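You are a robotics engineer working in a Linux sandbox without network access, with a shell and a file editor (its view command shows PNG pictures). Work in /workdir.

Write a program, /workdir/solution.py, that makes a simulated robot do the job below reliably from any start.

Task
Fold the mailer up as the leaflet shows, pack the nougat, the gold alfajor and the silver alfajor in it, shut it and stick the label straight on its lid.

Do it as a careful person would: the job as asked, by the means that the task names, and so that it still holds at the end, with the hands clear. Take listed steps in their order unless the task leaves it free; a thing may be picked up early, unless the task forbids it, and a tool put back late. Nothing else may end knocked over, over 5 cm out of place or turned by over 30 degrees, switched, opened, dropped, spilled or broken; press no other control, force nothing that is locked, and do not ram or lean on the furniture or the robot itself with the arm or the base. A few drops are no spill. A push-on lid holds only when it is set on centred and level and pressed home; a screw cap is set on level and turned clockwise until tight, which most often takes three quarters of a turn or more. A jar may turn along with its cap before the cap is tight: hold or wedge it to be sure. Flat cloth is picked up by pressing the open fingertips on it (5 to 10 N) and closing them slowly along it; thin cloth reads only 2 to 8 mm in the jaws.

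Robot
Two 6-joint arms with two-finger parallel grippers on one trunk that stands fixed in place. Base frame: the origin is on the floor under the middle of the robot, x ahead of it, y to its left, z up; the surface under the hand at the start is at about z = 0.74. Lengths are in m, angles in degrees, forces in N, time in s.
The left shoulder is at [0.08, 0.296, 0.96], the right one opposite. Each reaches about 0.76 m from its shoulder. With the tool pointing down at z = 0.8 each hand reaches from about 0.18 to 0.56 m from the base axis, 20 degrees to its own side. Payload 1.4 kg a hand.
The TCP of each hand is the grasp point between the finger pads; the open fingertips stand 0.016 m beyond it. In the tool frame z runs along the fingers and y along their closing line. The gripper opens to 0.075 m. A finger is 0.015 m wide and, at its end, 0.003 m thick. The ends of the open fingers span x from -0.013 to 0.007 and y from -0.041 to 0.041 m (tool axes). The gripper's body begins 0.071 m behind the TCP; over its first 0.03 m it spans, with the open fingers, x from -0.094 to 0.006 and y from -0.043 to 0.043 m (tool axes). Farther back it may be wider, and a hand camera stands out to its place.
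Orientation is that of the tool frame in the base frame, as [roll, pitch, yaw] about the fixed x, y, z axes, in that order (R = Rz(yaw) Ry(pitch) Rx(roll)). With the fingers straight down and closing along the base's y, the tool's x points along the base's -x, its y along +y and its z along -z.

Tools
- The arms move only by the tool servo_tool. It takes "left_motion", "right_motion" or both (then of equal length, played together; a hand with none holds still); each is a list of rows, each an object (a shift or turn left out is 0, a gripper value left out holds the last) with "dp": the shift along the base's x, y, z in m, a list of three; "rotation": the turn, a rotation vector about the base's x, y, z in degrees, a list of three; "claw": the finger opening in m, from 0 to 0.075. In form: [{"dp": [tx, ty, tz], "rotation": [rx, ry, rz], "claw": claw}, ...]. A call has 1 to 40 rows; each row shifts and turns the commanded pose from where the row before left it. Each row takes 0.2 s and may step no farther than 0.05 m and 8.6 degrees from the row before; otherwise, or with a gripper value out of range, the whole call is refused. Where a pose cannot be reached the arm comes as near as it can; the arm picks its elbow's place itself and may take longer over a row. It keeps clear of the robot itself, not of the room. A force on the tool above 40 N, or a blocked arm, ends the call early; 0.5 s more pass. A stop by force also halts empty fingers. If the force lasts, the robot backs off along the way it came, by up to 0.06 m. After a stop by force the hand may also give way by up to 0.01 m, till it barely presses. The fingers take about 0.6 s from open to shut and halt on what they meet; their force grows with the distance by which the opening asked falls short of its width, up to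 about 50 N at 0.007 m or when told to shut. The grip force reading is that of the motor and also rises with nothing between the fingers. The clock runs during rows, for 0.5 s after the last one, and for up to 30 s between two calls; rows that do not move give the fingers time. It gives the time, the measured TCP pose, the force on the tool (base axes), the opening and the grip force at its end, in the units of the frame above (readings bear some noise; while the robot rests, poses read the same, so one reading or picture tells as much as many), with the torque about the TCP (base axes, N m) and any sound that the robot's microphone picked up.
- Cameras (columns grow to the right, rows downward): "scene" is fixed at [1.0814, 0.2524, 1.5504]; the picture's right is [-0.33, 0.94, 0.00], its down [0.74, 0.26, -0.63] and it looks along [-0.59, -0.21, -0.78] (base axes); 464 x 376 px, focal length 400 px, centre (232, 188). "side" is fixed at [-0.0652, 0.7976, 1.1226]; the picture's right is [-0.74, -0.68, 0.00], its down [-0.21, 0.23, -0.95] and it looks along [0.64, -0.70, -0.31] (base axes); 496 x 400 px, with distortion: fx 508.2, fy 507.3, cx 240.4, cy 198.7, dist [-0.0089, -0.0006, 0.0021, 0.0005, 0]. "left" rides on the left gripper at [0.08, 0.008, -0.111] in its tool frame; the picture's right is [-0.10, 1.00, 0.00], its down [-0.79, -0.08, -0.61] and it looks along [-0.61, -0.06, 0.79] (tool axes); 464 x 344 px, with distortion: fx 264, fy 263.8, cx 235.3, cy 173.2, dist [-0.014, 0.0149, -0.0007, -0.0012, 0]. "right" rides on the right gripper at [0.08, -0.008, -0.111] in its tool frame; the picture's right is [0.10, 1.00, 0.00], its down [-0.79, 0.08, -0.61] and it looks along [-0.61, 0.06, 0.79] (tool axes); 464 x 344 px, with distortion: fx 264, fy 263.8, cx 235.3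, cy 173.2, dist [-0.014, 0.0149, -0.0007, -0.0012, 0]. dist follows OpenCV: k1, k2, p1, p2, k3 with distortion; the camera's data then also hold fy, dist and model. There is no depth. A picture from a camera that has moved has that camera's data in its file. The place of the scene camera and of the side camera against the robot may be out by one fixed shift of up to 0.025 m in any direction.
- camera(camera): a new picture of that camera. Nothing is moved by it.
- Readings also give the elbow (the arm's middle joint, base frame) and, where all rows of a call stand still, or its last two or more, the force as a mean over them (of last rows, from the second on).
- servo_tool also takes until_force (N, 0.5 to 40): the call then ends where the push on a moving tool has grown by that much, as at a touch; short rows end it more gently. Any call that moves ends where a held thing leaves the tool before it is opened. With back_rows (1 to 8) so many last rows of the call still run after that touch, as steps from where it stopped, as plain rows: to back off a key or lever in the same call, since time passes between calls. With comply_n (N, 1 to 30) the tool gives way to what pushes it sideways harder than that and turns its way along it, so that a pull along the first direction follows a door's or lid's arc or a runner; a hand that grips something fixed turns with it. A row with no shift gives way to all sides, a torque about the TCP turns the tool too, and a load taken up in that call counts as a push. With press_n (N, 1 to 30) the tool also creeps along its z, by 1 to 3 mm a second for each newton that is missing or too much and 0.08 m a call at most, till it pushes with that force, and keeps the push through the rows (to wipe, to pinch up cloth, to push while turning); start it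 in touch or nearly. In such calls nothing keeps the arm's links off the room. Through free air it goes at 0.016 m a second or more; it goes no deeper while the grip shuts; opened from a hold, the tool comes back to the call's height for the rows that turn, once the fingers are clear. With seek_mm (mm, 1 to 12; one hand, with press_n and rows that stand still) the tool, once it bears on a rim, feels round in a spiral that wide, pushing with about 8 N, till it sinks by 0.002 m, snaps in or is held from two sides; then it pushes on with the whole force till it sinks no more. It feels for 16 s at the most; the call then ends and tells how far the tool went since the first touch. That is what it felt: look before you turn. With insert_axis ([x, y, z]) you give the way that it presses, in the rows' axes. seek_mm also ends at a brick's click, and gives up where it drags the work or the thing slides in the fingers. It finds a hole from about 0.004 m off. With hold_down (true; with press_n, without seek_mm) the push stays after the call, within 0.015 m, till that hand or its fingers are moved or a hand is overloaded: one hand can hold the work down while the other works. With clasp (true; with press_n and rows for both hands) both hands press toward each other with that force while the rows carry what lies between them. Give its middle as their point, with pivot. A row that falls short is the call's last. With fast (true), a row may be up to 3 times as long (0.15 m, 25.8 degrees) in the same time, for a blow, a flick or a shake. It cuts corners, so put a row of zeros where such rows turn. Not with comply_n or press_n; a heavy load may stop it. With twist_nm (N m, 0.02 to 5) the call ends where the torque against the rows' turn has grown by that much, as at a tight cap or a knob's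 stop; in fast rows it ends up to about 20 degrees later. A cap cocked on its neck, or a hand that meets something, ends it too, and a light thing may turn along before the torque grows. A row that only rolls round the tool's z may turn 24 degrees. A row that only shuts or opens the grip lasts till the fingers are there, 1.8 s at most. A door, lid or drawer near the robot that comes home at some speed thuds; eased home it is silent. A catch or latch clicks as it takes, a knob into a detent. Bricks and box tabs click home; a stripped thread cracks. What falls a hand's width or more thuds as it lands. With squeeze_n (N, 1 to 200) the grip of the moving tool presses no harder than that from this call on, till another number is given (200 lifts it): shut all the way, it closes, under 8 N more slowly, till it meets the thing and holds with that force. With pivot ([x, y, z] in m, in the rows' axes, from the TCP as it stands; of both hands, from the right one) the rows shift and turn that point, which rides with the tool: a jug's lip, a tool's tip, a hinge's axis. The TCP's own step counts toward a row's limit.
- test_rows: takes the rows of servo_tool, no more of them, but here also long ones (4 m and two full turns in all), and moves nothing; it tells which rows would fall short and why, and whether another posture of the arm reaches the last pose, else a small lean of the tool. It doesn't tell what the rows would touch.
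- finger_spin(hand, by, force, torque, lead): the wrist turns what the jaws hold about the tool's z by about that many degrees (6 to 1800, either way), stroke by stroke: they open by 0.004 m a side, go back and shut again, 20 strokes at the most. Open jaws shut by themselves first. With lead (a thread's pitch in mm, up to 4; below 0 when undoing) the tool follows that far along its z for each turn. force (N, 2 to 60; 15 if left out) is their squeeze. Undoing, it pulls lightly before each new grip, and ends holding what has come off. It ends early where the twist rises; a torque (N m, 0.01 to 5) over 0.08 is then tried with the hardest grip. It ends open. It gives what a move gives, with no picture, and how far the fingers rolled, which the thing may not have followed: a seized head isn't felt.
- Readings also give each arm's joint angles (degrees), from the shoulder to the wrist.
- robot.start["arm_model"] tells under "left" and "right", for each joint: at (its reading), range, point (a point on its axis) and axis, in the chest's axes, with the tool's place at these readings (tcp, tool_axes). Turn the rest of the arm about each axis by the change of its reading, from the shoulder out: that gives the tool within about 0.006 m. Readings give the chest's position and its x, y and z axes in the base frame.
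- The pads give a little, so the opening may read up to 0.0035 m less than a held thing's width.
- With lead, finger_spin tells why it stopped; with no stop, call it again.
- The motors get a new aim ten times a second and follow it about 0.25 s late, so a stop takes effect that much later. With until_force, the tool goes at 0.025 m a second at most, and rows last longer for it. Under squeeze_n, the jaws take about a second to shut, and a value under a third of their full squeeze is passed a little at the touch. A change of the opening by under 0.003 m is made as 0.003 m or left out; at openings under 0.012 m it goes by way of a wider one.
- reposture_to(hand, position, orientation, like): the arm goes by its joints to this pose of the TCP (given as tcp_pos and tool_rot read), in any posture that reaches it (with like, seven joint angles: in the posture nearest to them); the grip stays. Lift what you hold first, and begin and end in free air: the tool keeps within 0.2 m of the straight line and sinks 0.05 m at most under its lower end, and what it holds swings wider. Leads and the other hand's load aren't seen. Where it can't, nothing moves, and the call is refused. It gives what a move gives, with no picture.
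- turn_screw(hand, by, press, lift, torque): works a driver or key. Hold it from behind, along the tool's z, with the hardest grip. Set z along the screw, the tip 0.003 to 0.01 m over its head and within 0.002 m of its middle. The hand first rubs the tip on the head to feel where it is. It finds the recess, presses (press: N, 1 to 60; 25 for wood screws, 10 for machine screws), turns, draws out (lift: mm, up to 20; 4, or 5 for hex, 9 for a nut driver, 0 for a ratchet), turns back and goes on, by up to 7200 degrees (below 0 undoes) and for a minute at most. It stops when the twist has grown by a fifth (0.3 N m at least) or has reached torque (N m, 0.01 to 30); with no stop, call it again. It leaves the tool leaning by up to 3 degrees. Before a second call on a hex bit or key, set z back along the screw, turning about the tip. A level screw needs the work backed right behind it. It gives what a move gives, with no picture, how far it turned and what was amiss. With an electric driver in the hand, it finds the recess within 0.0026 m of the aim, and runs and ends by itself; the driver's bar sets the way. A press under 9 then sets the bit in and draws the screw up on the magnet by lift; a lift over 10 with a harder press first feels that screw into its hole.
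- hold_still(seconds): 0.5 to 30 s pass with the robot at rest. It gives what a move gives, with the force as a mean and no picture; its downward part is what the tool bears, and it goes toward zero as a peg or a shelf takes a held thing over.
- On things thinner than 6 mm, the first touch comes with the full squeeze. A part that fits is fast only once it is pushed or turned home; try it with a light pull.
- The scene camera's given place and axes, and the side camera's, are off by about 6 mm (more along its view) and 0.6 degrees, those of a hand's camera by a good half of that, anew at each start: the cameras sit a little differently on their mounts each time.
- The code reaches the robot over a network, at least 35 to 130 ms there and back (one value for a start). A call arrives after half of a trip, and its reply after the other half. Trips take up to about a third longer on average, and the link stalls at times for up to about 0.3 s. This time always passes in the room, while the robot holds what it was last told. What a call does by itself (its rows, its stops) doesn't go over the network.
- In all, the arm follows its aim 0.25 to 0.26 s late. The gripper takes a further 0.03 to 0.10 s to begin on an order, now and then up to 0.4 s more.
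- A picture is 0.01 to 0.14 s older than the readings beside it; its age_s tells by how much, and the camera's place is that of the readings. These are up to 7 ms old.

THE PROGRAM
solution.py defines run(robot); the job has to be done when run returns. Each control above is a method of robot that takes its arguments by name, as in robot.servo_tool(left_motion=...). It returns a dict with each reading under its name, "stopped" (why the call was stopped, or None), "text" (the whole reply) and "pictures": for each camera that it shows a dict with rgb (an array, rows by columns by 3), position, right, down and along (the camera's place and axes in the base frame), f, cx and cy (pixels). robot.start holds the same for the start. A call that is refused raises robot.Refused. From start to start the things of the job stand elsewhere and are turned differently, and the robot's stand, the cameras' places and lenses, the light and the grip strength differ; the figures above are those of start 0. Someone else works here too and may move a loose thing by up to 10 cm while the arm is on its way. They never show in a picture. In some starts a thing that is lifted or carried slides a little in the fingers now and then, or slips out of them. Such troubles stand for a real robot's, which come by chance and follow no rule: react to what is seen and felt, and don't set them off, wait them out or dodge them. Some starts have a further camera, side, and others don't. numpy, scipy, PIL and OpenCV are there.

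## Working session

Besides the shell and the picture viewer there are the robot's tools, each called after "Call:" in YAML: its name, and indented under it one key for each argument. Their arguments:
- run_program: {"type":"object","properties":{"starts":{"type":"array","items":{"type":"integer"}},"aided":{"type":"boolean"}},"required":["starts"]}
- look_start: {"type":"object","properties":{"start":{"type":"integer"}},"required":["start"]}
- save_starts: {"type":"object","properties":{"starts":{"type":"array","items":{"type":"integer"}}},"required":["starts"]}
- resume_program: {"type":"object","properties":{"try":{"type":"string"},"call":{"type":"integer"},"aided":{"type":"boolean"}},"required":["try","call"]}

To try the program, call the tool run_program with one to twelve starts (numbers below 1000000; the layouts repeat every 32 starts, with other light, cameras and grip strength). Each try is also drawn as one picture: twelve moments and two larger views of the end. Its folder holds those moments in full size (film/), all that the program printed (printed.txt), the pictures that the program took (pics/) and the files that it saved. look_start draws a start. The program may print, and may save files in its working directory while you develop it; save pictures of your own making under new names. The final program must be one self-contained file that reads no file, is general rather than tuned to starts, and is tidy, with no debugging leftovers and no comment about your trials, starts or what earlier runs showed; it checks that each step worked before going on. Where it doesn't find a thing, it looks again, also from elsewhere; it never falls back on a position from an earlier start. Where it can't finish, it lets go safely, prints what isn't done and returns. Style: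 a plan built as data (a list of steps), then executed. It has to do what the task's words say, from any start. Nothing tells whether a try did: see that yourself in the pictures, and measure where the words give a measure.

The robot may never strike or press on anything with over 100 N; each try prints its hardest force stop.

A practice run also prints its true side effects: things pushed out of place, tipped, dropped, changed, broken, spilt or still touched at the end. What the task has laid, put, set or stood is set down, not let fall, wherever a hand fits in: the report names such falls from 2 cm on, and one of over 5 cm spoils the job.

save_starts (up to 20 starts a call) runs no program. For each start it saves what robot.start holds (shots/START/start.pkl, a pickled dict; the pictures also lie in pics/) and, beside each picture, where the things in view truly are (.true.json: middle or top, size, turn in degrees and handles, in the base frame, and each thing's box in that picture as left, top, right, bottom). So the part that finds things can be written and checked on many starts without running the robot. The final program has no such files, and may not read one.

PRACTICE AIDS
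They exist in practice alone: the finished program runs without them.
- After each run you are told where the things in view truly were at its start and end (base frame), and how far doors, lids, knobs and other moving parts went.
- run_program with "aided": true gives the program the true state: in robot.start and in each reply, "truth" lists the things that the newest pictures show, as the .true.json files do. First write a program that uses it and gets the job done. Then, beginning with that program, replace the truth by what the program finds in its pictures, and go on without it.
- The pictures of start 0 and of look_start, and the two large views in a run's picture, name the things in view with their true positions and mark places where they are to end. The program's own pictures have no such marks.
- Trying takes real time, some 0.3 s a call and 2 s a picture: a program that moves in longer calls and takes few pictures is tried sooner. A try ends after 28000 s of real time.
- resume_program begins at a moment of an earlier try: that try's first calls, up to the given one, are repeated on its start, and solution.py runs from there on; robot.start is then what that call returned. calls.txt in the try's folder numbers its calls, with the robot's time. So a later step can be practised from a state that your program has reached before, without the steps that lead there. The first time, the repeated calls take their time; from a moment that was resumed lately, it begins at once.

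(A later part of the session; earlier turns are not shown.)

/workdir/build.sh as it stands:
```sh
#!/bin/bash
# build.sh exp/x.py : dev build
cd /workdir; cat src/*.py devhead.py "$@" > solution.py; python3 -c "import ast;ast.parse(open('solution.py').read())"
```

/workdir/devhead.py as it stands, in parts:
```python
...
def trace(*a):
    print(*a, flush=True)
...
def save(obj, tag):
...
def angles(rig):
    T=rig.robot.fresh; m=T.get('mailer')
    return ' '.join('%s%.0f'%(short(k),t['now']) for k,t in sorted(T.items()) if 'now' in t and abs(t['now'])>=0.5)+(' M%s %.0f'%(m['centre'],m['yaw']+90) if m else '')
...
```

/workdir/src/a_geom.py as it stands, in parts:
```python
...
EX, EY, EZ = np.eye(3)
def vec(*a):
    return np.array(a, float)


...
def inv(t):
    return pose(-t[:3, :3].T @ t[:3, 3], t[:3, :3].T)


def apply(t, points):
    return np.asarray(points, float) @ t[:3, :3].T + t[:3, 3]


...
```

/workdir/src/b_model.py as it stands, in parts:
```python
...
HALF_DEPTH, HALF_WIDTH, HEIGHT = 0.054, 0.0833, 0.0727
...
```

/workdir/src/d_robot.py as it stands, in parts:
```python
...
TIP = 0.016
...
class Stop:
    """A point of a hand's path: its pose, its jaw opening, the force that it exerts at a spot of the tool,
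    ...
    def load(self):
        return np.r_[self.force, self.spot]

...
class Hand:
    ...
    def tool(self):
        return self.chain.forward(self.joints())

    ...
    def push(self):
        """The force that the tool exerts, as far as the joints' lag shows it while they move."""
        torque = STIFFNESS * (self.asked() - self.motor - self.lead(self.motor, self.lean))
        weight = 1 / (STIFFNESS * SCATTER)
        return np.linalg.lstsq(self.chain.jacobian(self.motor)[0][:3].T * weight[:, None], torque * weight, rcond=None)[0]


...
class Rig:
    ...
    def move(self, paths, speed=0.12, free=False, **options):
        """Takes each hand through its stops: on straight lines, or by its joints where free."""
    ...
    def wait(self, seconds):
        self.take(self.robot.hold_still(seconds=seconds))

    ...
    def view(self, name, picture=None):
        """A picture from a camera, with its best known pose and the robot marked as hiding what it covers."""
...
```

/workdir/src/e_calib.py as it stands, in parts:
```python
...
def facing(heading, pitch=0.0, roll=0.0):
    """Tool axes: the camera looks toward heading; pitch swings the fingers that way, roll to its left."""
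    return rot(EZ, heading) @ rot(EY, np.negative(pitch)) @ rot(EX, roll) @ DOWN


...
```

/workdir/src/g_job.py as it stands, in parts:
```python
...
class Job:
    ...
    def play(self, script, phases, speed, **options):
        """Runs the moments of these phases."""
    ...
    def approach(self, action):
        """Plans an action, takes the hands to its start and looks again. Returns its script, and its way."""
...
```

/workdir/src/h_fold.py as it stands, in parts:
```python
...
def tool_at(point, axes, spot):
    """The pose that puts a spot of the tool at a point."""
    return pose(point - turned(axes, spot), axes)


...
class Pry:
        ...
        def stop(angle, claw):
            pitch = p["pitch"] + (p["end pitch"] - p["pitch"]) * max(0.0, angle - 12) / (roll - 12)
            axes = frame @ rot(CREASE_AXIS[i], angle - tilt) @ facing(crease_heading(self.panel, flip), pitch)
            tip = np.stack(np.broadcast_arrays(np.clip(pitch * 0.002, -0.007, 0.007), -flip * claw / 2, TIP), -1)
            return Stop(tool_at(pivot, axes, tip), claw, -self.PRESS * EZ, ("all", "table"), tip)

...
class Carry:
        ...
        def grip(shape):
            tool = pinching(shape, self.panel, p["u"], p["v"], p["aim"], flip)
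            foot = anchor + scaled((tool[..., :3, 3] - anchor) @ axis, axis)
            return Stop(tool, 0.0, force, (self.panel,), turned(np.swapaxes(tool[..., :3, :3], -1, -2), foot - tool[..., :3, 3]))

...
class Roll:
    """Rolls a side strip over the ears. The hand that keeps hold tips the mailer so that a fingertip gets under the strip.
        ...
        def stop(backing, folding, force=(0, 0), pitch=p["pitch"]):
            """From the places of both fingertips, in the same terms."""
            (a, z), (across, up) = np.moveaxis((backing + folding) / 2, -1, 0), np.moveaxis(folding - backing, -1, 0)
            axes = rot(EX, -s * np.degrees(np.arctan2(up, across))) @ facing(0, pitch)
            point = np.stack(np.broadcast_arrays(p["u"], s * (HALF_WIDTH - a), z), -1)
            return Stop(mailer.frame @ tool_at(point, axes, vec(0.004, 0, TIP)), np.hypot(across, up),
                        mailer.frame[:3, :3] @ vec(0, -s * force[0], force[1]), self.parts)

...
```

Call:
resume_program:
  try: "031_start14"
  call: 79
  aided: true

```text
start 14: the program ran to its end; ended at 199 s after 29 calls; force stops 0; side effects: none; picture: runs/042_start14/film.png
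truly, at the start (base frame, m): mailer middle [0.456, 0.097, 0.741], turned -85.0 degrees; nougat middle [0.643, 0.29, 0.748], turned -30.0 degrees; mailer inside top [0.46, 0.097, 0.743], turned -85.0 degrees; gold alfajor middle [0.465, -0.243, 0.749], turned -52.0 degrees; silver alfajor middle [0.514, -0.333, 0.749], turned 104.0 degrees; label middle [0.549, -0.16, 0.815], turned -93.0 degrees; mailer front wall middle [0.366, 0.089, 0.741], turned to -0.0 degrees (shut 90.0, open 0.0); mailer left front ear middle [0.358, 0.193, 0.741], turned to -0.0 degrees (shut 90.0, open 0.0); mailer right inner wall middle [0.473, -0.102, 0.741], turned to 0.0 degrees (shut 90.0, open 0.0); mailer left outer wall middle [0.445, 0.216, 0.741], turned to -0.0 degrees (shut 90.0, open 0.0); mailer right front ear middle [0.376, -0.015, 0.741], turned to -0.0 degrees (shut 90.0, open 0.0); mailer right wall top middle [0.469, -0.063, 0.741], turned to 0.0 degrees (shut 90.0, open 0.0); mailer left wall top middle [0.442, 0.256, 0.741], turned to 0.0 degrees (shut 90.0, open 0.0); mailer right outer wall middle [0.466, -0.023, 0.741], turned to -0.0 degrees (shut 90.0, open 0.0); mailer left inner wall middle [0.439, 0.295, 0.741], turned to 0.0 degrees (shut 90.0, open 0.0); label feeder middle [0.59, -0.163, 0.777], turned -93.0 degrees
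truly, at the end (base frame, m): mailer middle [0.394, 0.103, 0.742], turned -85.0 degrees; nougat middle [0.643, 0.29, 0.748], turned -30.0 degrees; mailer inside top [0.398, 0.104, 0.743], turned -85.0 degrees; gold alfajor middle [0.465, -0.243, 0.749], turned -52.0 degrees; silver alfajor middle [0.514, -0.333, 0.749], turned 104.0 degrees; label middle [0.549, -0.16, 0.815], turned -93.0 degrees; mailer right front ear middle [0.342, -0.005, 0.776], turned to -4.8 degrees (shut 90.0, open 0.0); mailer front wall middle [0.335, 0.099, 0.777], turned to 82.4 degrees (shut 90.0, open 0.0); mailer right outer wall middle [0.404, -0.016, 0.742], turned to 0.0 degrees (shut 90.0, open 0.0); mailer right wall top middle [0.407, -0.056, 0.742], turned to 0.0 degrees (shut 90.0, open 0.0); mailer right inner wall middle [0.41, -0.095, 0.742], turned to -0.1 degrees (shut 90.0, open 0.0); mailer left front ear middle [0.325, 0.202, 0.776], turned to -4.8 degrees (shut 90.0, open 0.0); mailer right back ear middle [0.491, 0.007, 0.742], turned to 0.2 degrees (shut 90.0, open 0.0); mailer back wall middle [0.484, 0.111, 0.742], turned to -0.0 degrees (shut 90.0, open 0.0); mailer left outer wall middle [0.384, 0.223, 0.742], turned to 0.4 degrees (shut 90.0, open 0.0); mailer left back ear middle [0.474, 0.214, 0.742], turned to 0.7 degrees (shut 90.0, open 0.0)
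truly, parts that move: mailer front wall turns from 90 (shut) to 0 (open) degrees: -0 at the start, -0 to 144.1 on the way, 82.4 at the end; mailer left front ear turns from 90 (shut) to 0 (open) degrees: -0 at the start, -15.9 to -0 on the way, -4.8 at the end; mailer right inner wall turns from 90 (shut) to 0 (open) degrees: 0 at the start, -0.1 to 0 on the way, -0.1 at the end; mailer left outer wall turns from 90 (shut) to 0 (open) degrees: -0 at the start, -0.2 to 0.7 on the way, 0.4 at the end; mailer right front ear turns from 90 (shut) to 0 (open) degrees: -0 at the start, -15.9 to -0 on the way, -4.8 at the end; mailer right wall top turns from 90 (shut) to 0 (open) degrees: 0 at the start, -0.1 to 0 on the way, 0 at the end; mailer left wall top turns from 90 (shut) to 0 (open) degrees: 0 at the start, 0 to 0.1 on the way, 0.1 at the end; mailer right outer wall turns from 90 (shut) to 0 (open) degrees: -0 at the start, -0 to 0.3 on the way, 0 at the end
PLAN Carry front ['right', -1, 32] cost 3.15 worst 0.70 8 u=-0.0925 v=-0.0133 aim=49.9 call 79
  look [(245, 273), (274, 305), (145, 162)] err -0.1 0.6 -0.3 f 36/33
  around  r off[-2 -1 0] F[ 2.5 5.7 -3.9] f33 M[0.392, 0.101, 0.742] 4
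  shut    r off[4 7 7] F[-2.4 -1.2 1.9] f66 M[0.401, 0.107, 0.742] 3
  fold    r off[9 7 4] F[ 1.8 0.4 -5.2] f137 Lfe-2 Rfe-2 M[0.401, 0.107, 0.742] 4
peak open 0.0023 F [ 1.6  0.5 -5.2] 136.8 f137 Lfe-3 Rfe-3 M[0.401, 0.107, 0.742] 4
== saved a call 90 sim 167 real 77 {'servo_tool': [6, 55, 0, 165], 'camera': [4, 5, 4, 0], 'hold_still': [1, 4, 0, 2]}
down 6 open 0.0023 F [ 0.8  0.3 -3.8] 137.3 f137 Lfe-3 Rfe-3 M[0.399, 0.104, 0.741] 5
down 12 open 0.0023 F [ 0.2  0.1 -9.5] 138.0 f138 Lfe-4 Rfe-4 M[0.398, 0.104, 0.741] 5
down 20 open 0.0023 F [ -1.3  -1.1 -17.8] 140.0 f140 Lfe-7 Rfe-7 M[0.396, 0.101, 0.741] 4
   [98 hold_still] stops so far: 1
   [98 hold_still] stopped (right hand): the arm was blocked; the commanded pose is now the measured one
down 28 open 0.0023 F [ -1.   -1.2 -28.1] 144.1 f144 Lfe-16 Rfe-16 M[0.393, 0.1, 0.742] 3
   [99 hold_still] stops so far: 1
   [100 servo_tool] right hand out of reach, approached as far as the arm can: row 1 (row 1: the arm can't take that pose from this posture; short by 0.019 m and 3.0 degrees)
   [100 servo_tool] stops so far: 1
cut short None ["right hand out of reach, approached as far as the arm can: row 1 (row 1: the arm can't take that pose from this posture; short by 0.019 m and 3.0 degrees)"]
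   [101 reposture_to] stops so far: 1
back open 0.0023 F [-2.3 -0.3  0. ] 140.9 b2 f141 Lfe-12 Rfe-12 M[0.397, 0.103, 0.744] 3
   [102 servo_tool] stops so far: 1
  ease    r off[1 2 7] F[ 1.4 2. -3.8] f82 Lfe-5 Lo1 Rfe-5 M[0.394, 0.103, 0.743] 5
   [103 servo_tool] stops so far: 1
   [104 servo_tool] stops so far: 1
  leave   r off[ 0 0 -1] F[-0. -0.3 0.3] f82 Lbe1 Lfe-5 Rfe-5 M[0.394, 0.103, 0.742] 5
  look [(221, 256), (258, 359), (111, 137)] err 0.3 0.3 -0.6 f 82/82 Lfe 0/-5 Rfe 0/-5
   [108 hold_still] stops so far: 1
rest open 0.0182 F [ 0.  -0.2  0. ] 82.4 f82 Lbe1 Lfe-5 Rfe-5 M[0.394, 0.103, 0.742] 5
```

```bash
cd /workdir
cat > exp/r5.py <<E
def run(robot):
    job=load(robot,'/workdir/runs/040_start14/state_b.pkl'); rig=job.rig; hand=rig.right; F=job.mailer.frame
    def say(t): trace(t,'open %.4f'%hand.opening,'F',hand.push().round(1),'tip',apply(inv(F)@hand.tool(),(0,0,TIP)).round(4),angles(rig))
    def at(u,z,claw,force=0,pitch=47): return Stop(F@tool_at(vec(u,-(HALF_WIDTH-0.0034),z),facing(0,pitch),EZ*TIP),claw,-force*EZ,spot=(0.006,0,-0.071))
    say('begin')
    rig.move({hand:[at(0.02,0.04,0.016),at(0.03,0.03,0.013)]},0.04); say('there'); rig.view("right")
    rig.move({hand:at(0.03,0.018,0.013)},0.04); say('low'); save(job,'c')
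    for f in (6,12,18):
        rig.move({hand:at(0.03,0.018,0.013,f)},0.04); rig.wait(1); say('down %d'%f)
    rig.view("right")
    for o in (0.010,0.0):
        rig.grip(hand,o); rig.wait(2); say('jaws')
    rig.grip(hand,0.013); say('jaws')
    rig.grip(hand,0.03); say('jaws'); rig.view("right")
    rig.move({hand:at(0.03,0.04,0.03)},0.04); say('up')
E
./build.sh exp/steps.py exp/r5.py
```

```text
(no output)
```

Call:
resume_program:
  try: "040_start14"
  call: 295
  aided: true

```text
start 14: the program ran to its end; ended at 644 s after 20 calls; force stops 1, the hardest at 40 N; side effects: sb box left back ear is still touched; sb box right side is still touched; sb box right inner is still touched; picture: runs/043_start14/film.png
truly, at the start (base frame, m): mailer middle [0.456, 0.097, 0.741], turned -85.0 degrees; nougat middle [0.643, 0.29, 0.748], turned -30.0 degrees; mailer inside top [0.46, 0.097, 0.743], turned -85.0 degrees; gold alfajor middle [0.465, -0.243, 0.749], turned -52.0 degrees; silver alfajor middle [0.514, -0.333, 0.749], turned 104.0 degrees; label middle [0.549, -0.16, 0.815], turned -93.0 degrees; mailer front wall middle [0.366, 0.089, 0.741], turned to -0.0 degrees (shut 90.0, open 0.0); mailer left front ear middle [0.358, 0.193, 0.741], turned to -0.0 degrees (shut 90.0, open 0.0); mailer right inner wall middle [0.473, -0.102, 0.741], turned to 0.0 degrees (shut 90.0, open 0.0); mailer left outer wall middle [0.445, 0.216, 0.741], turned to -0.0 degrees (shut 90.0, open 0.0); mailer right front ear middle [0.376, -0.015, 0.741], turned to -0.0 degrees (shut 90.0, open 0.0); mailer right wall top middle [0.469, -0.063, 0.741], turned to 0.0 degrees (shut 90.0, open 0.0); mailer left wall top middle [0.442, 0.256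, 0.741], turned to 0.0 degrees (shut 90.0, open 0.0); mailer right outer wall middle [0.466, -0.023, 0.741], turned to -0.0 degrees (shut 90.0, open 0.0); mailer left inner wall middle [0.439, 0.295, 0.741], turned to 0.0 degrees (shut 90.0, open 0.0); label feeder middle [0.59, -0.163, 0.777], turned -93.0 degrees
truly, at the end (base frame, m): mailer middle [0.42, 0.106, 0.742], turned -74.0 degrees; nougat middle [0.643, 0.29, 0.748], turned -30.0 degrees; mailer inside top [0.424, 0.107, 0.743], turned -74.0 degrees; gold alfajor middle [0.465, -0.243, 0.749], turned -52.0 degrees; silver alfajor middle [0.514, -0.333, 0.749], turned 104.0 degrees; label middle [0.549, -0.16, 0.815], turned -93.0 degrees; mailer right inner wall middle [0.438, 0.044, 0.786], turned to 98.8 degrees (shut 90.0, open 0.0); mailer right outer wall middle [0.443, 0.025, 0.779], turned to 88.7 degrees (shut 90.0, open 0.0); mailer left back ear middle [0.426, 0.195, 0.777], turned to 80.6 degrees (shut 90.0, open 0.0); mailer right wall top middle [0.442, 0.027, 0.817], turned to 57.3 degrees (shut 90.0, open 0.0); mailer right front ear middle [0.408, 0.019, 0.78], turned to 89.2 degrees (shut 90.0, open 0.0); mailer right back ear middle [0.471, 0.037, 0.777], turned to 89.4 degrees (shut 90.0, open 0.0); mailer left front ear middle [0.363, 0.176, 0.78], turned to 81.2 degrees (shut 90.0, open 0.0); mailer left outer wall middle [0.387, 0.221, 0.748], turned to 10.6 degrees (shut 90.0, open 0.0); mailer left lid wing middle [0.442, 0.216, 0.867], turned to 0.8 degrees (shut 90.0, open 0.0); mailer left wall top middle [0.377, 0.258, 0.756], turned to -0.0 degrees (shut 90.0, open 0.0)
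truly, parts that move: mailer front wall turns from 90 (shut) to 0 (open) degrees: -0 at the start, -0 to 83.6 on the way, 80.3 at the end; mailer left front ear turns from 90 (shut) to 0 (open) degrees: -0 at the start, -0 to 81.5 on the way, 81.2 at the end; mailer right inner wall turns from 90 (shut) to 0 (open) degrees: 0 at the start, 0 to 111 on the way, 98.8 at the end; mailer left outer wall turns from 90 (shut) to 0 (open) degrees: -0 at the start, -0 to 11 on the way, 10.6 at the end; mailer right front ear turns from 90 (shut) to 0 (open) degrees: -0 at the start, -1.2 to 141.1 on the way, 89.2 at the end; mailer right wall top turns from 90 (shut) to 0 (open) degrees: 0 at the start, -0.2 to 73.5 on the way, 57.3 at the end; mailer left wall top turns from 90 (shut) to 0 (open) degrees: 0 at the start, 0 to 0.1 on the way, -0 at the end; mailer right outer wall turns from 90 (shut) to 0 (open) degrees: -0 at the start, -1 to 90.4 on the way, 88.7 at the end
11 -0.075   0.0366] Lbe87 Lfe81 Llidw1 Lo11 Rbe89 Rfe89 Ri92 Ro89 Rt73 M[0.406, 0.108, 0.741] 9
there open 0.0135 F [ 6.1  2.  -3.8] tip [ 0.0182 -0.0832  0.0327] Lbe82 Lfe81 Llidw1 Lo11 Rbe90 Rfe91 Ri106 Ro90 Rt69 M[0.415, 0.106, 0.741] 14
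   [298 servo_tool] stopped in row 4 (right hand): the held thing left the tool; the commanded pose is now the measured one
cut short stopped in row 4 (right hand): the held thing left the tool; the commanded pose is now the measured one []
low open 0.0129 F [-3.4  0.   3.4] tip [ 0.024  -0.0808  0.0256] Lbe82 Lfe81 Llidw1 Lo11 Rbe90 Rfe91 Ri110 Ro90 Rt68 M[0.415, 0.106, 0.741] 14
== saved c call 299 sim 624 real 684 {'servo_tool': [2, 12, 0, 623], 'camera': [1, 1, 1, 0], 'reposture_to': [1, 1, 0, 1]}
down 6 open 0.0129 F [ 5.9  1.6 -9.1] tip [ 0.0232 -0.0821  0.0238] Lbe82 Lfe81 Llidw1 Lo11 Rbe90 Rfe91 Ri109 Ro90 Rt68 M[0.415, 0.106, 0.742] 14
down 12 open 0.0129 F [  6.4   1.3 -13.7] tip [ 0.0227 -0.0822  0.0227] Lbe82 Lfe81 Llidw1 Lo11 Rbe90 Rfe91 Ri109 Ro90 Rt69 M[0.416, 0.106, 0.742] 14
down 18 open 0.0132 F [  6.2   0.6 -17.4] tip [ 0.0208 -0.083   0.0181] Lbe82 Lfe81 Llidw1 Lo11 Rbe90 Rfe91 Ri109 Ro90 Rt69 M[0.416, 0.106, 0.742] 14
jaws open 0.0119 F [  6.1   0.5 -17.3] tip [ 0.0208 -0.0827  0.0176] Lbe82 Lfe81 Llidw1 Lo11 Rbe91 Rfe91 Ri109 Ro90 Rt69 M[0.416, 0.106, 0.742] 14
jaws open 0.0089 F [  6.1   0.4 -17.2] tip [ 0.0209 -0.082   0.0172] Lbe83 Lfe81 Llidw1 Lo11 Rbe90 Rfe90 Ri111 Ro90 Rt69 M[0.417, 0.108, 0.742] 14
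   [311 servo_tool] stops so far: 1, the hardest at 40 N
   [311 servo_tool] stopped in row 2 (right hand): the force on the tool passed its limit at 40 N (the readings are from after the stop); the commanded pose is now the measured one
cut short stopped in row 2 (right hand): the force on the tool passed its limit at 40 N (the readings are from after the stop); the commanded pose is now the measured one []
   [312 reposture_to] stops so far: 1, the hardest at 40 N
jaws open 0.0191 F [-4.2 -0.6  4. ] tip [ 0.0264 -0.0809  0.0233] Lbe81 Lfe81 Llidw1 Lo11 Rbe90 Rfe90 Ri109 Ro90 Rt66 M[0.419, 0.107, 0.742] 16
   [313 servo_tool] stops so far: 1, the hardest at 40 N
jaws open 0.0300 F [-4.1 -0.7  3.9] tip [ 0.0264 -0.0804  0.0235] Lbe81 Lfe81 Llidw1 Lo11 Rbe90 Rfe89 Ri105 Ro89 Rt64 M[0.42, 0.106, 0.742] 16
   [315 servo_tool] stops so far: 1, the hardest at 40 N
up open 0.0304 F [ 0.2 -0.4  0.2] tip [ 0.0301 -0.0772  0.0411] Lbe81 Lfe81 Llidw1 Lo11 Rbe89 Rfe89 Ri99 Ro89 Rt57 M[0.42, 0.106, 0.742] 16
```

```bash
cd /workdir; grep "== saved" runs/040_start14/printed.txt | cut -c1-50; grep -E "PLAN|opening" runs/040_start14/printed.txt | cut -c1-150; cat > exp/r6.py <<E
def run(robot):
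    job=load(robot,'/workdir/runs/040_start14/state_13.pkl'); rig=job.rig; hand=rig.right
    a=Roll("right"); a.ranges=lambda *x: {"u": (0.03, 0.0301), "low pitch": (0, 25, 50), "pitch": (44, 47), "low roll": (35, 48, 60), "roll": (30, 45, 50)}
    sc,way=job.approach(a); sc=sc(); F=job.mailer.frame
    def say(t): trace(t,'open %.4f'%hand.opening,'F',hand.push().round(1),'tip',apply(inv(F)@hand.tool(),(0,0,TIP)).round(4),angles(rig))
    def at(u,z,claw,force=0,pitch=46): return Stop(F@tool_at(vec(u,-(HALF_WIDTH-0.0034),z),facing(0,pitch),vec(0.004,0,TIP)),claw,-force*EZ,spot=(0.006,0,-0.071))
    job.play(sc,"tip under lift push roll",0.06); say('rolled'); rig.view("right"); save(job,'b')
    def go(s,**k): rig.move({hand:s},0.04,**k) or rig.move({hand:s},0.04,**k)
    go(at(0.03,0.028,0.013)); say('there')
    for f in (0,6,12,18):
        go(at(0.03,0.02,0.013,f)); rig.wait(1); say('down %d'%f)
    rig.view("right")
    rig.grip(hand,0.0,squeeze_n=6); rig.wait(2); say('jaws')
    rig.grip(hand,0.0,squeeze_n=200); rig.wait(2); say('jaws')
    go(at(0.03,0.02,0.0,0),jaws=False)
    rig.grip(hand,0.03); say('jaws'); rig.view("right")
    go(at(0.03,0.04,0.03)); say('up')
E
./build.sh exp/steps.py exp/r6.py
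```

```text
== saved 5 call 148 sim 319 real 68 {'servo_tool':
== saved 6 call 181 sim 379 real 140 {'servo_tool'
== saved 7 call 196 sim 421 real 204 {'servo_tool'
== saved 8 call 224 sim 477 real 284 {'servo_tool'
== saved 9 call 239 sim 510 real 339 {'servo_tool'
== saved 10 call 246 sim 522 real 354 {'servo_tool
== saved 11 call 261 sim 557 real 417 {'servo_tool
== saved 12 call 273 sim 578 real 469 {'servo_tool
== saved 13 call 279 sim 584 real 484 {'servo_tool
== saved b call 295 sim 618 real 553 {'servo_tool'
== saved 14 call 313 sim 642 real 616 {'servo_tool
PLAN Carry right front ear ['left', 1, 0] cost 2.03 worst 0.25 1 u=-0.106 v=-0.111 aim=-15.2 hold u=-0.00562 hold v=-0.2 hold heading=0.177 hold pitch
  opening 0.002
PLAN Pry right back ear ['left', -1, 56] cost 0.20 worst 0.03 1 side=0.0694 along=0.0819 pitch=12.9 end pitch=2.38 call 148
  opening 0.0446 0.0578
  opening 0.0446
PLAN Pry right back ear ['left', -1, 56] cost 0.14 worst 0.00 1 side=0.614 along=0.0834 pitch=11.6 end pitch=1.97 call 165
  opening 0.0439 0.051897679285612786
  opening 0.0406
PLAN Carry right back ear ['left', 1, 32] cost 3.81 worst 1.09 8 u=0.0984 v=-0.105 aim=66 call 181
  opening 0.002
PLAN Pry left back ear ['left', 1, 56] cost 0.45 worst 0.26 1 side=-0.516 along=0.0961 pitch=2.55 end pitch=18.1 call 196
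  opening 0.0436 0.0578
  opening 0.0436
PLAN Pry left back ear ['left', 1, 56] cost 1.07 worst 0.47 1 side=0.481 along=0.098 pitch=1.64 end pitch=21 call 210
  opening 0.0432 0.05065291864283639
  opening 0.036
PLAN Carry left back ear ['left', -1, 22] cost 2.15 worst 0.53 2 u=0.105 v=0.102 aim=-68.8 call 224
  opening 0.002
PLAN Hold  ['right'] cost 0.00 worst 0.00 1 hold u=-0.0329 hold v=-0.219 hold heading=16.2 hold pitch=10 hold roll=-0.151 call 239
PLAN Carry left back ear ['left', -1, 0] cost 1.53 worst 0.25 2 u=0.0965 v=0.107 aim=-98.7 call 246
  opening 0.002
PLAN Carry left back ear ['left', -1, 0] cost 2.60 worst 0.75 2 u=0.105 v=0.103 aim=-129 call 261
  opening 0.002
PLAN Roll  ['right', 30] cost 12.05 worst 0.86 3 u=-0.000268 low pitch=19.5 pitch=37.9 low roll=60 roll=46.6 call 279
```

Call:
resume_program:
  try: "040_start14"
  call: 279
  aided: true

```text
start 14: the program ran to its end; ended at 636 s after 25 calls; force stops 0; side effects: sb box left back ear is still touched; sb box right inner is still touched; picture: runs/044_start14/film.png
truly, at the start (base frame, m): mailer middle [0.456, 0.097, 0.741], turned -85.0 degrees; nougat middle [0.643, 0.29, 0.748], turned -30.0 degrees; mailer inside top [0.46, 0.097, 0.743], turned -85.0 degrees; gold alfajor middle [0.465, -0.243, 0.749], turned -52.0 degrees; silver alfajor middle [0.514, -0.333, 0.749], turned 104.0 degrees; label middle [0.549, -0.16, 0.815], turned -93.0 degrees; mailer front wall middle [0.366, 0.089, 0.741], turned to -0.0 degrees (shut 90.0, open 0.0); mailer left front ear middle [0.358, 0.193, 0.741], turned to -0.0 degrees (shut 90.0, open 0.0); mailer right inner wall middle [0.473, -0.102, 0.741], turned to 0.0 degrees (shut 90.0, open 0.0); mailer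 left outer wall middle [0.445, 0.216, 0.741], turned to -0.0 degrees (shut 90.0, open 0.0); mailer right front ear middle [0.376, -0.015, 0.741], turned to -0.0 degrees (shut 90.0, open 0.0); mailer right wall top middle [0.469, -0.063, 0.741], turned to 0.0 degrees (shut 90.0, open 0.0); mailer left wall top middle [0.442, 0.256, 0.741], turned to 0.0 degrees (shut 90.0, open 0.0); mailer right outer wall middle [0.466, -0.023, 0.741], turned to -0.0 degrees (shut 90.0, open 0.0); mailer left inner wall middle [0.439, 0.295, 0.741], turned to 0.0 degrees (shut 90.0, open 0.0); label feeder middle [0.59, -0.163, 0.777], turned -93.0 degrees
truly, at the end (base frame, m): mailer middle [0.407, 0.108, 0.741], turned -81.0 degrees; nougat middle [0.643, 0.29, 0.748], turned -30.0 degrees; mailer inside top [0.411, 0.109, 0.743], turned -81.0 degrees; gold alfajor middle [0.465, -0.243, 0.749], turned -52.0 degrees; silver alfajor middle [0.514, -0.333, 0.749], turned 104.0 degrees; label middle [0.549, -0.16, 0.815], turned -93.0 degrees; mailer right wall top middle [0.42, 0.027, 0.817], turned to 55.3 degrees (shut 90.0, open 0.0); mailer left back ear middle [0.424, 0.193, 0.776], turned to 86.9 degrees (shut 90.0, open 0.0); mailer right inner wall middle [0.418, 0.045, 0.786], turned to 99.5 degrees (shut 90.0, open 0.0); mailer right back ear middle [0.449, 0.034, 0.776], turned to 89.4 degrees (shut 90.0, open 0.0); mailer right outer wall middle [0.421, 0.025, 0.778], turned to 88.7 degrees (shut 90.0, open 0.0); mailer right front ear middle [0.385, 0.023, 0.78], turned to 89.2 degrees (shut 90.0, open 0.0); mailer left front ear middle [0.359, 0.185, 0.78], turned to 81.3 degrees (shut 90.0, open 0.0); mailer left outer wall middle [0.389, 0.226, 0.749], turned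 to 11.0 degrees (shut 90.0, open 0.0); mailer left lid wing middle [0.443, 0.214, 0.866], turned to 0.8 degrees (shut 90.0, open 0.0); mailer right lid wing middle [0.475, 0.019, 0.866], turned to 0.3 degrees (shut 90.0, open 0.0)
truly, parts that move: mailer front wall turns from 90 (shut) to 0 (open) degrees: -0 at the start, -0 to 83.6 on the way, 81.1 at the end; mailer left front ear turns from 90 (shut) to 0 (open) degrees: -0 at the start, -0 to 81.5 on the way, 81.3 at the end; mailer right inner wall turns from 90 (shut) to 0 (open) degrees: 0 at the start, 0 to 111.7 on the way, 99.5 at the end; mailer left outer wall turns from 90 (shut) to 0 (open) degrees: -0 at the start, -0 to 11.2 on the way, 11 at the end; mailer right front ear turns from 90 (shut) to 0 (open) degrees: -0 at the start, -1.2 to 141.1 on the way, 89.2 at the end; mailer right wall top turns from 90 (shut) to 0 (open) degrees: 0 at the start, -0.2 to 69.5 on the way, 55.3 at the end; mailer left wall top turns from 90 (shut) to 0 (open) degrees: 0 at the start, 0 to 0.1 on the way, 0 at the end; mailer right outer wall turns from 90 (shut) to 0 (open) degrees: -0 at the start, -1 to 90.3 on the way, 88.7 at the end
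PLAN Roll  ['right', 30] cost 14.10 worst 0.86 3 u=0.03 low pitch=23.3 pitch=47 low roll=60 roll=50 call 279
  key under ['right', 'left'] [(0.0, 0), (0.0, 0), (0.0, 0), (0.0, 0), (0.86, 18), (0.64, 32), (0.0, 0)] ['r:right inner', 'l:left front ear']
  look [(246, 343), (48, 67), (42, 135)] err -1.9 1.4 -0.4 f 80/81 b 90/91 Lfe 86/81 Lbe 87/87 Rfe 76/? Rbe 85/?
  tip under lift push roll r off[-4 -2 2] F[ 2. -0.8 -0.7] l off[-5 2 -5] F[ -0.2  0.1 -10.2] b90 Lbe86 Lfe81 Llidw1 Lo11 Rbe90 Rfe89 Ri99 Ro89 Rt69 M[0.407, 0.108, 0.741] 9
rolled open 0.0191 F [ 2.1 -0.4 -0.7] tip [ 0.0289 -0.0767  0.0371] b90 Lbe86 Lfe81 Llidw1 Lo11 Rbe90 Rfe89 Ri99 Ro89 Rt69 M[0.407, 0.108, 0.741] 9
== saved b call 286 sim 611 real 696 {'servo_tool': [3, 55, 0, 611], 'camera': [4, 5, 4, 0]}
there open 0.0116 F [ 3.1  1.2 -2.7] tip [ 0.0294 -0.0803  0.0356] b91 Lbe86 Lfe81 Llidw1 Lo11 Rbe90 Rfe90 Ri108 Ro90 Rt69 M[0.407, 0.108, 0.741] 9
down 0 open 0.0116 F [ 2.6  0.6 -1.9] tip [ 0.0312 -0.08    0.0294] b91 Lbe87 Lfe81 Llidw1 Lo11 Rbe90 Rfe90 Ri110 Ro90 Rt68 M[0.407, 0.108, 0.741] 9
down 6 open 0.0116 F [ 3.   0.1 -6.1] tip [ 0.0291 -0.0793  0.0261] b91 Lbe87 Lfe81 Llidw1 Lo11 Rbe90 Rfe90 Ri109 Ro90 Rt68 M[0.407, 0.108, 0.741] 9
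down 12 open 0.0116 F [  3.7  -0.2 -10.7] tip [ 0.0282 -0.0793  0.0247] b91 Lbe87 Lfe81 Llidw1 Lo11 Rbe90 Rfe90 Ri108 Ro90 Rt69 M[0.407, 0.108, 0.741] 9
down 18 open 0.0116 F [  4.3  -0.6 -15.1] tip [ 0.0269 -0.08    0.0232] b91 Lbe87 Lfe81 Llidw1 Lo11 Rbe90 Rfe90 Ri108 Ro90 Rt70 M[0.407, 0.108, 0.741] 9
jaws open 0.0106 F [  4.3  -0.5 -15.3] tip [ 0.0272 -0.0804  0.0233] b91 Lbe87 Lfe81 Llidw1 Lo11 Rbe90 Rfe90 Ri109 Ro90 Rt69 M[0.407, 0.108, 0.741] 9
jaws open 0.0083 F [  4.6  -0.3 -15.5] tip [ 0.0271 -0.0803  0.0235] b91 Lbe87 Lfe81 Llidw1 Lo11 Rbe90 Rfe90 Ri112 Ro90 Rt69 M[0.407, 0.108, 0.741] 9
jaws open 0.0304 F [ 1.5 -0.1 -1.4] tip [ 0.0323 -0.0772  0.0283] b91 Lbe87 Lfe81 Llidw1 Lo11 Rbe89 Rfe89 Ri101 Ro89 Rt64 M[0.407, 0.108, 0.741] 9
up open 0.0304 F [ 1.7 -0.2 -1.2] tip [ 0.0319 -0.0779  0.0493] Lbe87 Lfe81 Llidw1 Lo11 Rbe89 Rfe89 Ri100 Ro89 Rt55 M[0.407, 0.108, 0.741] 9
```

```bash
cd /workdir; ls; wc -l src/*.py exp/*.py
```

```text
build.sh
dev.py
devhead.py
exp
go.sh
lay.py
mont.py
pics
runs
shots
solution.py
src
start0
up.py
v
   187 src/a_geom.py
   143 src/b_model.py
   314 src/c_vision.py
   282 src/d_robot.py
   100 src/e_calib.py
   183 src/f_plan.py
    92 src/g_job.py
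   455 src/h_fold.py
    15 exp/arms.py
    26 exp/arms_a.py
    20 exp/arms_b.py
    21 exp/body.py
    53 exp/body2.py
    24 exp/body3.py
    11 exp/cal.py
    19 exp/cal1.py
    34 exp/cal2.py
    21 exp/col.py
    21 exp/drive.py
    13 exp/edge.py
     8 exp/find1.py
    17 exp/finger.py
    43 exp/finger2.py
    23 exp/grip.py
    22 exp/ident.py
    21 exp/ident_a.py
    21 exp/ident_b.py
    30 exp/offline.py
   109 exp/old_crease.py
    65 exp/outline.py
    19 exp/p1.py
    23 exp/p10.py
    27 exp/p2.py
    40 exp/p3.py
    36 exp/p4.py
    10 exp/p5.py
    17 exp/p6.py
    29 exp/p7.py
    20 exp/p8.py
    24 exp/p9.py
    23 exp/r1.py
    14 exp/r2.py
    21 exp/r3.py
    12 exp/r4.py
    15 exp/r5.py
    17 exp/r6.py
    44 exp/servo1.py
    14 exp/steps.py
    16 exp/top.py
  2814 total
```

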